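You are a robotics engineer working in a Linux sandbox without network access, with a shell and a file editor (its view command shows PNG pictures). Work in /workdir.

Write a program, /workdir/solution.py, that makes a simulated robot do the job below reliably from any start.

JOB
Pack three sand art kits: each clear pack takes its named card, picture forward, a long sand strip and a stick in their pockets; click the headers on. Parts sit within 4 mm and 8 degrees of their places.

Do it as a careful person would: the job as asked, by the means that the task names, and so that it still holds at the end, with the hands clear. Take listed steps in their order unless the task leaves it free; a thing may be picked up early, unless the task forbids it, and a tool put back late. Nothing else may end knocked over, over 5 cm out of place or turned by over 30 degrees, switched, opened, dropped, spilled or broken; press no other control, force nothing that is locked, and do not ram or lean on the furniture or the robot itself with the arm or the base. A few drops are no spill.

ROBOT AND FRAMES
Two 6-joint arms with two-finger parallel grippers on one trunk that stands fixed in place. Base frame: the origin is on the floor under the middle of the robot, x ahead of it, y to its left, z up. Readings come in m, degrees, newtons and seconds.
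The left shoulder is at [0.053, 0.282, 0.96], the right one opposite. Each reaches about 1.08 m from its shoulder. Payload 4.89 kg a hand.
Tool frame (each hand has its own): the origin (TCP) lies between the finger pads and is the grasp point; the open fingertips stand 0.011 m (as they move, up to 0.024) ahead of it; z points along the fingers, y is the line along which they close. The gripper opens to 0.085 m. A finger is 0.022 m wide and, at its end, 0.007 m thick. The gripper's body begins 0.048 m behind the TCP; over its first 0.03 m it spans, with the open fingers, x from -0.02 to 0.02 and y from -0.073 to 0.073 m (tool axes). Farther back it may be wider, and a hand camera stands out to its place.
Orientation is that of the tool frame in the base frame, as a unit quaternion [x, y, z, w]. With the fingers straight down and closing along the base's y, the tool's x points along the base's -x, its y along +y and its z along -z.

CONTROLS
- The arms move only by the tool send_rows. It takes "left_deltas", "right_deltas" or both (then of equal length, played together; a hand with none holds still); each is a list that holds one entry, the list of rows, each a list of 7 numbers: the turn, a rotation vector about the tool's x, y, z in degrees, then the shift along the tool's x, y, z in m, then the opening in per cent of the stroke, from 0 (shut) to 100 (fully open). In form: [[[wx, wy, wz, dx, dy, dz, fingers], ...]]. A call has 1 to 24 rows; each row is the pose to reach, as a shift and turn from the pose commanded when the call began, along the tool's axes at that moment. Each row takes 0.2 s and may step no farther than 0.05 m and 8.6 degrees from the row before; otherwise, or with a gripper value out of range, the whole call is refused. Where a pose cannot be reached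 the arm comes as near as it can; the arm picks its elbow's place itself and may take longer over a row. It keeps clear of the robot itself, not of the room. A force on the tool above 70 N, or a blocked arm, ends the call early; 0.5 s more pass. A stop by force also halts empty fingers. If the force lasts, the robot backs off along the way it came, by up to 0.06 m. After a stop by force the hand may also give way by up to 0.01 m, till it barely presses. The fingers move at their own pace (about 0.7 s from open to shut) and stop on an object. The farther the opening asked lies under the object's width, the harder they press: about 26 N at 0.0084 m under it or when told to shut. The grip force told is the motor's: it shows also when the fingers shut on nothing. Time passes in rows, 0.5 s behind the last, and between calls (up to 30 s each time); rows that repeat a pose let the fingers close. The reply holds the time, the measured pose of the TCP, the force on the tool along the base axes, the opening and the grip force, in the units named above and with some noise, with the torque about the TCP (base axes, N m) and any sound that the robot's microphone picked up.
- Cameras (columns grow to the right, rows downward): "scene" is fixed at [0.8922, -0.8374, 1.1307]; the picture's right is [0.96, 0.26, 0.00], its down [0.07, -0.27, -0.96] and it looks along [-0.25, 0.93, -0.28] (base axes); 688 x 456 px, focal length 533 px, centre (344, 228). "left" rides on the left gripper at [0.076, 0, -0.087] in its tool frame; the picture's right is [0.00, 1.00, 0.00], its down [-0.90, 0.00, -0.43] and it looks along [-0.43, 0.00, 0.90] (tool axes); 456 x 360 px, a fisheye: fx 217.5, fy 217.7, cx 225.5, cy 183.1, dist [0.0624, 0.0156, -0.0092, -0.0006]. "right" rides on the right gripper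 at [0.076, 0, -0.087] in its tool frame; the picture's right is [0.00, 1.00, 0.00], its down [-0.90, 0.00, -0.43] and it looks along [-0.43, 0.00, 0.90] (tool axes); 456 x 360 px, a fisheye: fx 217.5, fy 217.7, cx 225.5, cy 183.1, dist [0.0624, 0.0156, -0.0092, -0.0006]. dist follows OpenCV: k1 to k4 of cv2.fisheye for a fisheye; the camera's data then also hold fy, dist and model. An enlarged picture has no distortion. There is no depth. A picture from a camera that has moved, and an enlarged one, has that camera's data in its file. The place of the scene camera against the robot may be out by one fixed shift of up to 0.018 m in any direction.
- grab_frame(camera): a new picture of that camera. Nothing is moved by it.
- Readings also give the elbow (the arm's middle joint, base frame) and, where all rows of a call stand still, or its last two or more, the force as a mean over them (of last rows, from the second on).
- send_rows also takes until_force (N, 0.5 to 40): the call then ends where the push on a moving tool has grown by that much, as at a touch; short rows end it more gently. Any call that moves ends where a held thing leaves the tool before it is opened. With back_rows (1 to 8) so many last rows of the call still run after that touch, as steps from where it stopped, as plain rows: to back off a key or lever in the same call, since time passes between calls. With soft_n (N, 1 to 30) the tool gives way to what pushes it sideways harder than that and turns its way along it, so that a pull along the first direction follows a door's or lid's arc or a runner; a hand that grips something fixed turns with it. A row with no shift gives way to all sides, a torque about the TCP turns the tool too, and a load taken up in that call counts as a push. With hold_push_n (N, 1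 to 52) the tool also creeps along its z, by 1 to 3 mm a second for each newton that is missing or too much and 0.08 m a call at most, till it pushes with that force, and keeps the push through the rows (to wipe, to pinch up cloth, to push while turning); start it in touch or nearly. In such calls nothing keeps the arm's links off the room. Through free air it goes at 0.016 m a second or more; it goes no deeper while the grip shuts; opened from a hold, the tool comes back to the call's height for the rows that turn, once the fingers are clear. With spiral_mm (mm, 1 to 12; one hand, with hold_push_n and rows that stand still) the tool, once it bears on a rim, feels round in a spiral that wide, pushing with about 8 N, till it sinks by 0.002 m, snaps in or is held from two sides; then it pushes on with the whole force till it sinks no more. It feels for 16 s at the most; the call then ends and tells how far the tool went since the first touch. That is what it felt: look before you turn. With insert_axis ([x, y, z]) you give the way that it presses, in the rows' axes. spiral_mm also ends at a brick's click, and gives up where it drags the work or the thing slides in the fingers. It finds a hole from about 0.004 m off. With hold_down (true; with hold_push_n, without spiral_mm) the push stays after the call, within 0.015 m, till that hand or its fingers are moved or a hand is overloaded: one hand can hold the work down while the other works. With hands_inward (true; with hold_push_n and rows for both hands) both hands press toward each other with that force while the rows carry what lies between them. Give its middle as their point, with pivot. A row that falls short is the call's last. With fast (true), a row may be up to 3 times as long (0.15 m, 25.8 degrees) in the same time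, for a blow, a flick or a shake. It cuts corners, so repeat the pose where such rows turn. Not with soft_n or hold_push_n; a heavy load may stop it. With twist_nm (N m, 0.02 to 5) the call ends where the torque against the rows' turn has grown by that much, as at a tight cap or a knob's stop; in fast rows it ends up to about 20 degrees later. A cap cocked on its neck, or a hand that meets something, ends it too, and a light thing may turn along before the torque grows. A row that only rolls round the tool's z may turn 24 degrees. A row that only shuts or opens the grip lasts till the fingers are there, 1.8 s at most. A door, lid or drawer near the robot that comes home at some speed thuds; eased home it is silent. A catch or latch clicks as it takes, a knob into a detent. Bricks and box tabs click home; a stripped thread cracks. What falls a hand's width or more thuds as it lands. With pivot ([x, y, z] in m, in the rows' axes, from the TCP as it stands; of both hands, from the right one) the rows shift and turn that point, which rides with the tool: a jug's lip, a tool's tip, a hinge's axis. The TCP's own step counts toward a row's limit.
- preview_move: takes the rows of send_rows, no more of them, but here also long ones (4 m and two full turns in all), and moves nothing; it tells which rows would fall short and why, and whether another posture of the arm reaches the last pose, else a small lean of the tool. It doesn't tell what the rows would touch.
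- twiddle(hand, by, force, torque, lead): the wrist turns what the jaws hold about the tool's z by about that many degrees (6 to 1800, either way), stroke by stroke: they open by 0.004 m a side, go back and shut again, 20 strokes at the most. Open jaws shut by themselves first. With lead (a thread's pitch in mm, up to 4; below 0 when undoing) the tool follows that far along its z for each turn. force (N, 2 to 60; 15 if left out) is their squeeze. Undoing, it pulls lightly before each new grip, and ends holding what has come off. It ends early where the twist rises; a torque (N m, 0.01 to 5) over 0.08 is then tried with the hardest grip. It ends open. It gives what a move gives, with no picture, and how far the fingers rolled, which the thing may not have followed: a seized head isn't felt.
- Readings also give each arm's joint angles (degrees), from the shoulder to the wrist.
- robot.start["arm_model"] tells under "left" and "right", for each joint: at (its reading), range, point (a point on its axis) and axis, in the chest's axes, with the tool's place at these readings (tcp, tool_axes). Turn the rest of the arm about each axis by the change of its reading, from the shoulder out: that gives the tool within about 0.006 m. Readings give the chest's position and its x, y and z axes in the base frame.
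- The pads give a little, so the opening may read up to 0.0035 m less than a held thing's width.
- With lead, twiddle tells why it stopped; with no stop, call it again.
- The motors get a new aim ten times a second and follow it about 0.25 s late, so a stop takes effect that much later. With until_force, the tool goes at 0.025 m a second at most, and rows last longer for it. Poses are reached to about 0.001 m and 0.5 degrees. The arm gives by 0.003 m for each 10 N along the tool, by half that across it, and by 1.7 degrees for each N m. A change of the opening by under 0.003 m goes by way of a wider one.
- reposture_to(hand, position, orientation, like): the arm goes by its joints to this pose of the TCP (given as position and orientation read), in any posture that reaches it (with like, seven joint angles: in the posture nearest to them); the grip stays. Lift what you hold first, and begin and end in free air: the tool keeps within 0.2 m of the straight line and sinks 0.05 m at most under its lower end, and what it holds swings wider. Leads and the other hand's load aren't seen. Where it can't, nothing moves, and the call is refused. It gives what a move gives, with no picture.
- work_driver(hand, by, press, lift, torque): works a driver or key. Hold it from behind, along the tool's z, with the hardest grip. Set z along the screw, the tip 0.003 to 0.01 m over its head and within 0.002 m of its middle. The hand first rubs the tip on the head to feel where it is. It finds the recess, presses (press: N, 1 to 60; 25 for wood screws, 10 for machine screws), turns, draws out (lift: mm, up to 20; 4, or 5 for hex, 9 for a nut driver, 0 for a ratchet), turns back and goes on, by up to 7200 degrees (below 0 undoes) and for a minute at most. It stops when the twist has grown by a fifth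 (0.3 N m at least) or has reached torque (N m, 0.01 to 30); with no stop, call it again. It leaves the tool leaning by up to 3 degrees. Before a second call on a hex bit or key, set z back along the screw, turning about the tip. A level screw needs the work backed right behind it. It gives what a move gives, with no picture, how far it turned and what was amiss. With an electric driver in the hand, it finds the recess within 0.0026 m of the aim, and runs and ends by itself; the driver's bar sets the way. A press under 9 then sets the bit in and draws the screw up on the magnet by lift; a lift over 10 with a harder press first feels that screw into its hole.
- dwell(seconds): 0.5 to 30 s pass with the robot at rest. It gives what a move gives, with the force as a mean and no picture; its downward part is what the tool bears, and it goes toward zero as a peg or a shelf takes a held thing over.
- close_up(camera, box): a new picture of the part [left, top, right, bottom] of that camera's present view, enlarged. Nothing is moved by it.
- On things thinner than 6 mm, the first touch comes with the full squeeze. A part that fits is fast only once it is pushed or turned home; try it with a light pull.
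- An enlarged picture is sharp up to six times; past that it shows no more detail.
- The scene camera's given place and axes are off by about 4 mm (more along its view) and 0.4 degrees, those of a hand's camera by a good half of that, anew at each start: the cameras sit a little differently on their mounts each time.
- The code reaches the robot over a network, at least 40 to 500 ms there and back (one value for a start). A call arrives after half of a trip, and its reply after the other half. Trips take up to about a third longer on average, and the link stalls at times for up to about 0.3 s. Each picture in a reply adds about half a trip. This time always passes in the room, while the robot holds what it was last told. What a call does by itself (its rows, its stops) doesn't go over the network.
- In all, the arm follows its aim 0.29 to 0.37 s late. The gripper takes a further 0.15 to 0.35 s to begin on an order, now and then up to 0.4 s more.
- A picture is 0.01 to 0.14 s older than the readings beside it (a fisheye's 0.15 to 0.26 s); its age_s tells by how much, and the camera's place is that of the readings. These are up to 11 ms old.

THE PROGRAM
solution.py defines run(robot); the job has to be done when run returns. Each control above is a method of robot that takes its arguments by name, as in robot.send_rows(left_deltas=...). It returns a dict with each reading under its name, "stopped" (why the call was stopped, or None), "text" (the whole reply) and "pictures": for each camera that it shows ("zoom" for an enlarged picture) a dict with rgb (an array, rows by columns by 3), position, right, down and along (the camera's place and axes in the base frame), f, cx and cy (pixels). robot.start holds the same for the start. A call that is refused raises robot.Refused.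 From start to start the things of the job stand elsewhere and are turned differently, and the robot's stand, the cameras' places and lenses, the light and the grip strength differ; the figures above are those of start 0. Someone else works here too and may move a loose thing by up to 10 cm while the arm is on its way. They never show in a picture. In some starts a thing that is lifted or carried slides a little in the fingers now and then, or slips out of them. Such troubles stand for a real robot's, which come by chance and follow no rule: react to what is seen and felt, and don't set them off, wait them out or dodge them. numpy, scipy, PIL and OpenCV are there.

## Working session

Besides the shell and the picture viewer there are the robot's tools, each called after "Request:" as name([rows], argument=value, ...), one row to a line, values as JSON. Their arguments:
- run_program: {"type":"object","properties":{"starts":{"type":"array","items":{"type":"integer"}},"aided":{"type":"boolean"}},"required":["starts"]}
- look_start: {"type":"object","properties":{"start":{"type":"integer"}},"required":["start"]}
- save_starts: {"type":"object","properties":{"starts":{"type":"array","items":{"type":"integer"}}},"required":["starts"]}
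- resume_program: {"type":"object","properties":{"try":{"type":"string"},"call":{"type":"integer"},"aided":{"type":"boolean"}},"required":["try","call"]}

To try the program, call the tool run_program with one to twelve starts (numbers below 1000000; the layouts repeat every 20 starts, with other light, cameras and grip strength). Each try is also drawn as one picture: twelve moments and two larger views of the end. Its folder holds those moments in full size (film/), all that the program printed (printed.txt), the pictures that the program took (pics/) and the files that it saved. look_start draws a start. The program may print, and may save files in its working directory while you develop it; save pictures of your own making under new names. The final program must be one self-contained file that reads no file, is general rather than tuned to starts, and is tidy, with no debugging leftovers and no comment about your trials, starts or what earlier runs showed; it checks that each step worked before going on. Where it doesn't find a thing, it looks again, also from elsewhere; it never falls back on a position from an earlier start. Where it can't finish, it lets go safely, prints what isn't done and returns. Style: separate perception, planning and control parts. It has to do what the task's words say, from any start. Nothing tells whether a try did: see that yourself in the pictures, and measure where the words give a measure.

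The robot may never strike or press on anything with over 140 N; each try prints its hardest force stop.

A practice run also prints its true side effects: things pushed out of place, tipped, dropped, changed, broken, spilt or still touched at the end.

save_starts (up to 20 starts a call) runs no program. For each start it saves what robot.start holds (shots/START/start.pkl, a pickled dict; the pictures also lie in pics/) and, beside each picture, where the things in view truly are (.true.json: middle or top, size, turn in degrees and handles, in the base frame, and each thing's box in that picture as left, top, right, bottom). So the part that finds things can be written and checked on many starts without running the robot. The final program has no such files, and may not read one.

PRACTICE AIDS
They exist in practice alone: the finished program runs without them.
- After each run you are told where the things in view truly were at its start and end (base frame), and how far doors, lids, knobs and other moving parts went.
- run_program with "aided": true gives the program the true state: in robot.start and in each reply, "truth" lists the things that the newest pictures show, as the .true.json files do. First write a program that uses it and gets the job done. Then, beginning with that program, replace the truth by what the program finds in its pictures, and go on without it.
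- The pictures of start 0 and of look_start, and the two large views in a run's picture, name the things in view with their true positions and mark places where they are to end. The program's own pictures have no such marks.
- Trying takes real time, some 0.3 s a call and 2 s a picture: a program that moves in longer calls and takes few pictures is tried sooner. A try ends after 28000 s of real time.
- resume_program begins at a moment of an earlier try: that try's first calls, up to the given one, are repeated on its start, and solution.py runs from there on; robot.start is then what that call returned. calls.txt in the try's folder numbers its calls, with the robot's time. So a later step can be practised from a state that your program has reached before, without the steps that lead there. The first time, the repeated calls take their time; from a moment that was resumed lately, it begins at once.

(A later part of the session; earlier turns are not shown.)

Request:
run_program(starts=[240,253,247,258,241,243,248,250,254,259,252], aided=true)

```text
start 240: the program ran to its end; ended at 641 s after 290 calls; force stops 0; side effects: none; picture: runs/024_start240/film.png
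truly, at the start (base frame, m): fish card middle [0.759, 0.42, 0.824], turned -90.0 degrees; car card middle [0.815, 0.342, 0.824], turned -90.0 degrees; deer card middle [0.703, 0.498, 0.824], turned -90.0 degrees; long sand strip middle [0.702, -0.095, 0.798], turned -90.0 degrees; long bamboo stick middle [0.704, -0.139, 0.809], turned -90.0 degrees; long sand strip middle [0.762, -0.095, 0.798], turned -90.0 degrees; long bamboo stick middle [0.764, -0.139, 0.809], turned -90.0 degrees; long sand strip middle [0.822, -0.095, 0.798], turned -90.0 degrees; long bamboo stick middle [0.824, -0.139, 0.809], turned -90.0 degrees; red header middle [0.881, -0.175, 0.781], turned -116.0 degrees; red header middle [0.893, -0.309, 0.781], turned 95.0 degrees; red header middle [0.756, -0.225, 0.781], turned 57.0 degrees; clear triple pack middle [0.756, 0.115, 0.829], turned -90.0 degrees
truly, at the end (base frame, m): fish card middle [0.759, 0.42, 0.824], turned -90.0 degrees; car card middle [0.815, 0.342, 0.824], turned -90.0 degrees; deer card middle [0.703, 0.498, 0.824], turned -90.0 degrees; long sand strip middle [0.702, -0.095, 0.798], turned -90.0 degrees; long bamboo stick middle [0.856, -0.06, 0.761], turned 90.0 degrees; long sand strip middle [0.762, -0.095, 0.798], turned -90.0 degrees; long bamboo stick middle [0.764, -0.139, 0.809], turned -90.0 degrees; long sand strip middle [0.822, -0.095, 0.798], turned -90.0 degrees; long bamboo stick middle [0.824, -0.139, 0.809], turned -90.0 degrees; red header middle [0.881, -0.175, 0.781], turned -116.0 degrees; red header middle [0.893, -0.309, 0.781], turned 95.0 degrees; red header middle [0.756, -0.225, 0.781], turned 57.0 degrees; clear triple pack middle [0.756, 0.115, 0.829], turned -90.0 degrees

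start 253: the program ran to its end; ended at 558 s after 304 calls; force stops 0; side effects: none; picture: runs/024_start253/film.png
truly, at the start (base frame, m): fish card middle [0.759, 0.22, 0.824], turned -90.0 degrees; car card middle [0.815, 0.142, 0.824], turned -90.0 degrees; deer card middle [0.703, 0.298, 0.824], turned -90.0 degrees; long sand strip middle [0.702, -0.295, 0.798], turned -90.0 degrees; long bamboo stick middle [0.704, -0.339, 0.809], turned -90.0 degrees; long sand strip middle [0.762, -0.295, 0.798], turned -90.0 degrees; long bamboo stick middle [0.764, -0.339, 0.809], turned -90.0 degrees; long sand strip middle [0.822, -0.295, 0.798], turned -90.0 degrees; long bamboo stick middle [0.824, -0.339, 0.809], turned -90.0 degrees; red header middle [0.695, -0.432, 0.781], turned -89.0 degrees; red header middle [0.763, -0.432, 0.781], turned -87.0 degrees; red header middle [0.848, -0.474, 0.781], turned 66.0 degrees
truly, at the end (base frame, m): fish card middle [0.759, 0.22, 0.824], turned -90.0 degrees; car card middle [0.815, 0.142, 0.824], turned -90.0 degrees; deer card middle [0.703, 0.298, 0.824], turned -90.0 degrees; long sand strip middle [0.702, -0.295, 0.798], turned -90.0 degrees; long bamboo stick middle [0.872, -0.247, 0.761], turned -89.0 degrees; long sand strip middle [0.762, -0.295, 0.798], turned -90.0 degrees; long bamboo stick middle [0.764, -0.339, 0.809], turned -90.0 degrees; long sand strip middle [0.822, -0.295, 0.798], turned -90.0 degrees; long bamboo stick middle [0.824, -0.339, 0.809], turned -90.0 degrees; red header middle [0.695, -0.432, 0.781], turned -89.0 degrees; red header middle [0.763, -0.432, 0.781], turned -87.0 degrees; red header middle [0.848, -0.474, 0.781], turned 66.0 degrees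; bottle middle [0.77, 0.511, 0.778], turned 180.0 degrees; bottle middle [0.86, 0.501, 0.778], turned -90.0 degrees

start 247: the program ran to its end; ended at 419 s after 139 calls; force stops 0; side effects: none; picture: runs/024_start247/film.png
truly, at the start (base frame, m): fish card middle [0.809, 0.37, 0.824], turned -90.0 degrees; car card middle [0.865, 0.292, 0.824], turned -90.0 degrees; deer card middle [0.753, 0.448, 0.824], turned -90.0 degrees; long sand strip middle [0.752, -0.145, 0.798], turned -90.0 degrees; long bamboo stick middle [0.754, -0.189, 0.809], turned -90.0 degrees; long sand strip middle [0.812, -0.145, 0.798], turned -90.0 degrees; long bamboo stick middle [0.814, -0.189, 0.809], turned -90.0 degrees; long sand strip middle [0.872, -0.145, 0.798], turned -90.0 degrees; long bamboo stick middle [0.874, -0.189, 0.809], turned -90.0 degrees; red header middle [0.727, -0.031, 0.781], turned 120.0 degrees; red header middle [0.803, -0.428, 0.781], turned -66.0 degrees; red header middle [0.909, -0.305, 0.781], turned 120.0 degrees; clear triple pack middle [0.806, 0.065, 0.829], turned -90.0 degrees
truly, at the end (base frame, m): fish card middle [0.809, 0.37, 0.824], turned -90.0 degrees; car card middle [0.865, 0.292, 0.824], turned -90.0 degrees; deer card middle [0.753, 0.448, 0.824], turned -90.0 degrees; long sand strip middle [0.752, -0.145, 0.798], turned -90.0 degrees; long bamboo stick middle [0.76, -0.026, 0.761], turned 14.0 degrees; long sand strip middle [0.812, -0.145, 0.798], turned -90.0 degrees; long bamboo stick middle [0.814, -0.189, 0.809], turned -90.0 degrees; long sand strip middle [0.872, -0.145, 0.798], turned -90.0 degrees; long bamboo stick middle [0.874, -0.189, 0.809], turned -90.0 degrees; red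 header middle [0.727, -0.031, 0.781], turned 120.0 degrees; red header middle [0.803, -0.428, 0.781], turned -66.0 degrees; red header middle [0.909, -0.305, 0.781], turned 120.0 degrees

start 258: the program ran to its end; ended at 847 s after 358 calls; force stops 0; side effects: none; picture: runs/024_start258/film.png
truly, at the start (base frame, m): fish card middle [0.809, 0.37, 0.824], turned -90.0 degrees; car card middle [0.865, 0.292, 0.824], turned -90.0 degrees; deer card middle [0.753, 0.448, 0.824], turned -90.0 degrees; long sand strip middle [0.752, -0.145, 0.798], turned -90.0 degrees; long bamboo stick middle [0.754, -0.189, 0.809], turned -90.0 degrees; long sand strip middle [0.812, -0.145, 0.798], turned -90.0 degrees; long bamboo stick middle [0.814, -0.189, 0.809], turned -90.0 degrees; long sand strip middle [0.872, -0.145, 0.798], turned -90.0 degrees; long bamboo stick middle [0.874, -0.189, 0.809], turned -90.0 degrees; red header middle [0.794, -0.316, 0.781], turned -57.0 degrees; red header middle [0.805, -0.106, 0.781], turned 179.0 degrees; red header middle [0.92, -0.348, 0.781], turned 113.0 degrees; clear triple pack middle [0.806, 0.065, 0.829], turned -90.0 degrees
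truly, at the end (base frame, m): fish card middle [0.809, 0.37, 0.824], turned -90.0 degrees; car card middle [0.865, 0.292, 0.824], turned -90.0 degrees; deer card middle [0.753, 0.448, 0.824], turned -90.0 degrees; long sand strip middle [0.752, -0.145, 0.798], turned -90.0 degrees; long bamboo stick middle [0.801, 0.136, 0.844], turned 158.0 degrees; long sand strip middle [0.812, -0.145, 0.798], turned -90.0 degrees; long bamboo stick middle [0.801, 0.038, 0.844], turned 22.0 degrees; long sand strip middle [0.872, -0.145, 0.798], turned -90.0 degrees; long bamboo stick middle [0.801, -0.061, 0.844], turned -113.0 degrees; red header middle [0.794, -0.316, 0.781], turned -57.0 degrees; red header middle [0.805, -0.106, 0.781], turned 179.0 degrees; red header middle [0.92, -0.348, 0.781], turned 113.0 degrees

start 241: the program ran to its end; ended at 781 s after 289 calls; force stops 0; side effects: none; picture: runs/024_start241/film.png
truly, at the start (base frame, m): fish card middle [0.709, 0.42, 0.824], turned -90.0 degrees; car card middle [0.765, 0.342, 0.824], turned -90.0 degrees; deer card middle [0.653, 0.498, 0.824], turned -90.0 degrees; long sand strip middle [0.652, -0.095, 0.798], turned -90.0 degrees; long bamboo stick middle [0.654, -0.139, 0.809], turned -90.0 degrees; long sand strip middle [0.712, -0.095, 0.798], turned -90.0 degrees; long bamboo stick middle [0.714, -0.139, 0.809], turned -90.0 degrees; long sand strip middle [0.772, -0.095, 0.798], turned -90.0 degrees; long bamboo stick middle [0.774, -0.139, 0.809], turned -90.0 degrees; red header middle [0.709, -0.244, 0.781], turned -24.0 degrees; red header middle [0.803, -0.346, 0.781], turned -48.0 degrees; red header middle [0.833, -0.208, 0.781], turned 83.0 degrees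; clear triple pack middle [0.706, 0.115, 0.829], turned -90.0 degrees; small usb plug middle [0.796, 0.077, 0.763], turned -30.0 degrees
truly, at the end (base frame, m): fish card middle [0.709, 0.42, 0.824], turned -90.0 degrees; car card middle [0.765, 0.342, 0.824], turned -90.0 degrees; deer card middle [0.653, 0.498, 0.824], turned -90.0 degrees; long sand strip middle [0.685, 0.166, 0.797], turned -92.0 degrees; long bamboo stick middle [0.654, -0.139, 0.809], turned -90.0 degrees; long sand strip middle [0.701, 0.229, 0.855], turned -90.0 degrees; long bamboo stick middle [0.714, -0.139, 0.809], turned -90.0 degrees; long sand strip middle [0.784, -0.034, 0.771], turned -137.0 degrees; long bamboo stick middle [0.774, -0.139, 0.809], turned -90.0 degrees; red header middle [0.709, -0.244, 0.781], turned -24.0 degrees; red header middle [0.803, -0.346, 0.781], turned -48.0 degrees; red header middle [0.833, -0.208, 0.781], turned 83.0 degrees; clear triple pack middle [0.706, 0.114, 0.829], turned -90.0 degrees

start 243: the program ran to its end; ended at 419 s after 169 calls; force stops 0; side effects: kit strip on the floor; picture: runs/024_start243/film.png
truly, at the start (base frame, m): fish card middle [0.659, 0.27, 0.824], turned -90.0 degrees; car card middle [0.715, 0.192, 0.824], turned -90.0 degrees; deer card middle [0.603, 0.348, 0.824], turned -90.0 degrees; long sand strip middle [0.602, -0.245, 0.798], turned -90.0 degrees; long bamboo stick middle [0.604, -0.289, 0.809], turned -90.0 degrees; long sand strip middle [0.662, -0.245, 0.798], turned -90.0 degrees; long bamboo stick middle [0.664, -0.289, 0.809], turned -90.0 degrees; long sand strip middle [0.722, -0.245, 0.798], turned -90.0 degrees; long bamboo stick middle [0.724, -0.289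, 0.809], turned -90.0 degrees; red header middle [0.796, -0.26, 0.781], turned 87.0 degrees; red header middle [0.653, -0.442, 0.781], turned 102.0 degrees; red header middle [0.781, -0.374, 0.781], turned 91.0 degrees; clear triple pack middle [0.656, -0.035, 0.829], turned -90.0 degrees; small usb plug middle [0.746, -0.073, 0.763], turned -30.0 degrees
truly, at the end (base frame, m): fish card middle [0.659, 0.27, 0.824], turned -90.0 degrees; car card middle [0.715, 0.192, 0.824], turned -90.0 degrees; deer card middle [0.603, 0.348, 0.824], turned -90.0 degrees; long sand strip middle [0.635, 0.028, 0.82], turned -90.0 degrees; long bamboo stick middle [0.604, -0.289, 0.809], turned -90.0 degrees; long sand strip middle [0.651, 0.081, 0.855], turned 90.0 degrees; long bamboo stick middle [0.664, -0.289, 0.809], turned -90.0 degrees; long sand strip middle [0.182, -0.07, 0.003], turned 133.0 degrees; long bamboo stick middle [0.724, -0.289, 0.809], turned -90.0 degrees; red header middle [0.796, -0.26, 0.781], turned 87.0 degrees; red header middle [0.653, -0.442, 0.781], turned 102.0 degrees; red header middle [0.781, -0.374, 0.781], turned 91.0 degrees; bottle middle [0.67, 0.561, 0.778], turned 180.0 degrees; bottle middle [0.76, 0.551, 0.778], turned -90.0 degrees

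start 248: the program ran to its end; ended at 540 s after 189 calls; force stops 0; side effects: none; picture: runs/024_start248/film.png
truly, at the start (base frame, m): fish card middle [0.759, 0.32, 0.824], turned -90.0 degrees; car card middle [0.815, 0.242, 0.824], turned -90.0 degrees; deer card middle [0.703, 0.398, 0.824], turned -90.0 degrees; long sand strip middle [0.702, -0.195, 0.798], turned -90.0 degrees; long bamboo stick middle [0.704, -0.239, 0.809], turned -90.0 degrees; long sand strip middle [0.762, -0.195, 0.798], turned -90.0 degrees; long bamboo stick middle [0.764, -0.239, 0.809], turned -90.0 degrees; long sand strip middle [0.822, -0.195, 0.798], turned -90.0 degrees; long bamboo stick middle [0.824, -0.239, 0.809], turned -90.0 degrees; red header middle [0.726, -0.321, 0.781], turned 11.0 degrees; red header middle [0.728, -0.449, 0.781], turned 137.0 degrees; red header middle [0.883, -0.391, 0.781], turned -119.0 degrees; clear triple pack middle [0.756, 0.015, 0.829], turned -90.0 degrees
truly, at the end (base frame, m): fish card middle [0.7, 0.195, 0.775], turned -5.0 degrees; car card middle [0.815, 0.242, 0.824], turned -90.0 degrees; deer card middle [0.703, 0.398, 0.824], turned -90.0 degrees; long sand strip middle [0.702, -0.195, 0.798], turned -90.0 degrees; long bamboo stick middle [0.704, -0.239, 0.809], turned -90.0 degrees; long sand strip middle [0.762, -0.195, 0.798], turned -90.0 degrees; long bamboo stick middle [0.764, -0.239, 0.809], turned -90.0 degrees; long sand strip middle [0.822, -0.195, 0.798], turned -90.0 degrees; long bamboo stick middle [0.824, -0.239, 0.809], turned -90.0 degrees; red header middle [0.726, -0.321, 0.781], turned 11.0 degrees; red header middle [0.728, -0.449, 0.781], turned 137.0 degrees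; red header middle [0.883, -0.391, 0.781], turned -119.0 degrees; bottle middle [0.77, 0.611, 0.778], turned 180.0 degrees
truly, parts that move: yellow tray right inner wall turns from 90 (shut) to 0 (open) degrees: 0 at the start, 0 to 0 on the way, 0 at the end

start 250: the program ran to its end; ended at 501 s after 240 calls; force stops 0; side effects: none; picture: runs/024_start250/film.png
truly, at the start (base frame, m): fish card middle [0.709, 0.37, 0.824], turned -90.0 degrees; car card middle [0.765, 0.292, 0.824], turned -90.0 degrees; deer card middle [0.653, 0.448, 0.824], turned -90.0 degrees; long sand strip middle [0.652, -0.145, 0.798], turned -90.0 degrees; long bamboo stick middle [0.654, -0.189, 0.809], turned -90.0 degrees; long sand strip middle [0.712, -0.145, 0.798], turned -90.0 degrees; long bamboo stick middle [0.714, -0.189, 0.809], turned -90.0 degrees; long sand strip middle [0.772, -0.145, 0.798], turned -90.0 degrees; long bamboo stick middle [0.774, -0.189, 0.809], turned -90.0 degrees; red header middle [0.725, -0.325, 0.781], turned 55.0 degrees; red header middle [0.828, -0.218, 0.781], turned 76.0 degrees; red header middle [0.825, -0.06, 0.781], turned -4.0 degrees; clear triple pack middle [0.706, 0.065, 0.829], turned -90.0 degrees; small usb plug middle [0.796, 0.027, 0.763], turned -30.0 degrees
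truly, at the end (base frame, m): fish card middle [0.709, 0.162, 0.83], turned -90.0 degrees; car card middle [0.709, 0.065, 0.83], turned -90.0 degrees; deer card middle [0.71, -0.031, 0.83], turned -90.0 degrees; long sand strip middle [0.652, -0.145, 0.798], turned -90.0 degrees; long bamboo stick middle [0.654, -0.189, 0.809], turned -90.0 degrees; long sand strip middle [0.712, -0.145, 0.798], turned -90.0 degrees; long bamboo stick middle [0.714, -0.189, 0.809], turned -90.0 degrees; long sand strip middle [0.772, -0.145, 0.798], turned -90.0 degrees; long bamboo stick middle [0.774, -0.189, 0.809], turned -90.0 degrees; red header middle [0.725, -0.325, 0.781], turned 55.0 degrees; red header middle [0.828, -0.218, 0.781], turned 76.0 degrees; red header middle [0.825, -0.06, 0.781], turned -4.0 degrees; bottle middle [0.72, 0.661, 0.778], turned 180.0 degrees
truly, parts that move: yellow tray right inner wall turns from 90 (shut) to 0 (open) degrees: 0 at the start, 0 to 0 on the way, 0 at the end

start 254: the program ran to its end; ended at 372 s after 161 calls; force stops 0; side effects: kit card car on the floor; picture: runs/024_start254/film.png
truly, at the start (base frame, m): fish card middle [0.759, 0.32, 0.824], turned -90.0 degrees; car card middle [0.815, 0.242, 0.824], turned -90.0 degrees; deer card middle [0.703, 0.398, 0.824], turned -90.0 degrees; long sand strip middle [0.702, -0.195, 0.798], turned -90.0 degrees; long bamboo stick middle [0.704, -0.239, 0.809], turned -90.0 degrees; long sand strip middle [0.762, -0.195, 0.798], turned -90.0 degrees; long bamboo stick middle [0.764, -0.239, 0.809], turned -90.0 degrees; long sand strip middle [0.822, -0.195, 0.798], turned -90.0 degrees; long bamboo stick middle [0.824, -0.239, 0.809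], turned -90.0 degrees; red header middle [0.893, -0.247, 0.781], turned -79.0 degrees; red header middle [0.815, -0.323, 0.781], turned 97.0 degrees; red header middle [0.734, -0.397, 0.781], turned 33.0 degrees; clear triple pack middle [0.756, 0.015, 0.829], turned -90.0 degrees
truly, at the end (base frame, m): fish card middle [0.763, 0.112, 0.83], turned -90.0 degrees; car card middle [0.39, 0.107, 0.001], turned -90.0 degrees; deer card middle [0.744, -0.072, 0.845], turned -90.0 degrees; long sand strip middle [0.702, -0.195, 0.798], turned -90.0 degrees; long bamboo stick middle [0.704, -0.239, 0.809], turned -90.0 degrees; long sand strip middle [0.762, -0.195, 0.798], turned -90.0 degrees; long bamboo stick middle [0.764, -0.239, 0.809], turned -90.0 degrees; long sand strip middle [0.822, -0.195, 0.798], turned -90.0 degrees; long bamboo stick middle [0.824, -0.239, 0.809], turned -90.0 degrees; red header middle [0.893, -0.247, 0.781], turned -79.0 degrees; red header middle [0.815, -0.323, 0.781], turned 97.0 degrees; red header middle [0.734, -0.397, 0.781], turned 33.0 degrees; bottle middle [0.77, 0.611, 0.778], turned 180.0 degrees
truly, parts that move: yellow tray right inner wall turns from 90 (shut) to 0 (open) degrees: 0 at the start, 0 to 0 on the way, 0 at the end

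start 259: the program ran to its end; ended at 624 s after 229 calls; force stops 0; side effects: kit card deer on the floor; picture: runs/024_start259/film.png
truly, at the start (base frame, m): fish card middle [0.709, 0.37, 0.824], turned -90.0 degrees; car card middle [0.765, 0.292, 0.824], turned -90.0 degrees; deer card middle [0.653, 0.448, 0.824], turned -90.0 degrees; long sand strip middle [0.652, -0.145, 0.798], turned -90.0 degrees; long bamboo stick middle [0.654, -0.189, 0.809], turned -90.0 degrees; long sand strip middle [0.712, -0.145, 0.798], turned -90.0 degrees; long bamboo stick middle [0.714, -0.189, 0.809], turned -90.0 degrees; long sand strip middle [0.772, -0.145, 0.798], turned -90.0 degrees; long bamboo stick middle [0.774, -0.189, 0.809], turned -90.0 degrees; red header middle [0.67, -0.401, 0.781], turned 95.0 degrees; red header middle [0.834, -0.13, 0.781], turned -94.0 degrees; red header middle [0.798, -0.315, 0.781], turned -138.0 degrees; clear triple pack middle [0.706, 0.065, 0.829], turned -90.0 degrees; small usb plug middle [0.796, 0.027, 0.763], turned -30.0 degrees
truly, at the end (base frame, m): fish card middle [0.64, 0.267, 0.766], turned -89.0 degrees; car card middle [0.71, 0.065, 0.83], turned -90.0 degrees; deer card middle [0.566, 0.264, 0.001], turned -120.0 degrees; long sand strip middle [0.652, -0.145, 0.798], turned -90.0 degrees; long bamboo stick middle [0.654, -0.189, 0.809], turned -90.0 degrees; long sand strip middle [0.712, -0.145, 0.798], turned -90.0 degrees; long bamboo stick middle [0.714, -0.189, 0.809], turned -90.0 degrees; long sand strip middle [0.772, -0.145, 0.798], turned -90.0 degrees; long bamboo stick middle [0.774, -0.189, 0.809], turned -90.0 degrees; red header middle [0.67, -0.401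, 0.781], turned 95.0 degrees; red header middle [0.834, -0.13, 0.781], turned -94.0 degrees; red header middle [0.798, -0.315, 0.781], turned -138.0 degrees; bottle middle [0.72, 0.661, 0.778], turned 180.0 degrees
truly, parts that move: yellow tray right inner wall turns from 90 (shut) to 0 (open) degrees: 0 at the start, 0 to 0 on the way, 0 at the end

start 252: the program ran to its end; ended at 496 s after 197 calls; force stops 0; side effects: kit header on the floor; picture: runs/024_start252/film.png
truly, at the start (base frame, m): fish card middle [0.759, 0.27, 0.824], turned -90.0 degrees; car card middle [0.815, 0.192, 0.824], turned -90.0 degrees; deer card middle [0.703, 0.348, 0.824], turned -90.0 degrees; long sand strip middle [0.702, -0.245, 0.798], turned -90.0 degrees; long bamboo stick middle [0.704, -0.289, 0.809], turned -90.0 degrees; long sand strip middle [0.762, -0.245, 0.798], turned -90.0 degrees; long bamboo stick middle [0.764, -0.289, 0.809], turned -90.0 degrees; long sand strip middle [0.822, -0.245, 0.798], turned -90.0 degrees; long bamboo stick middle [0.824, -0.289, 0.809], turned -90.0 degrees; red header middle [0.699, -0.389, 0.781], turned -88.0 degrees; red header middle [0.827, -0.37, 0.781], turned -3.0 degrees; red header middle [0.844, -0.454, 0.781], turned -115.0 degrees; clear triple pack middle [0.756, -0.035, 0.829], turned -90.0 degrees
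truly, at the end (base frame, m): fish card middle [0.759, 0.27, 0.824], turned -90.0 degrees; car card middle [0.815, 0.192, 0.824], turned -90.0 degrees; deer card middle [0.703, 0.348, 0.824], turned -90.0 degrees; long sand strip middle [0.702, -0.245, 0.798], turned -90.0 degrees; long bamboo stick middle [0.704, -0.289, 0.809], turned -90.0 degrees; long sand strip middle [0.762, -0.245, 0.798], turned -90.0 degrees; long bamboo stick middle [0.764, -0.289, 0.809], turned -90.0 degrees; long sand strip middle [0.822, -0.245, 0.798], turned -90.0 degrees; long bamboo stick middle [0.824, -0.289, 0.809], turned -90.0 degrees; red header middle [0.752, 0.062, 0.905], turned 90.0 degrees; red header middle [0.515, 0.604, 0.021], turned 93.0 degrees; red header middle [0.752, -0.035, 0.905], turned -90.0 degrees; bottle middle [0.77, 0.561, 0.778], turned 180.0 degrees
```

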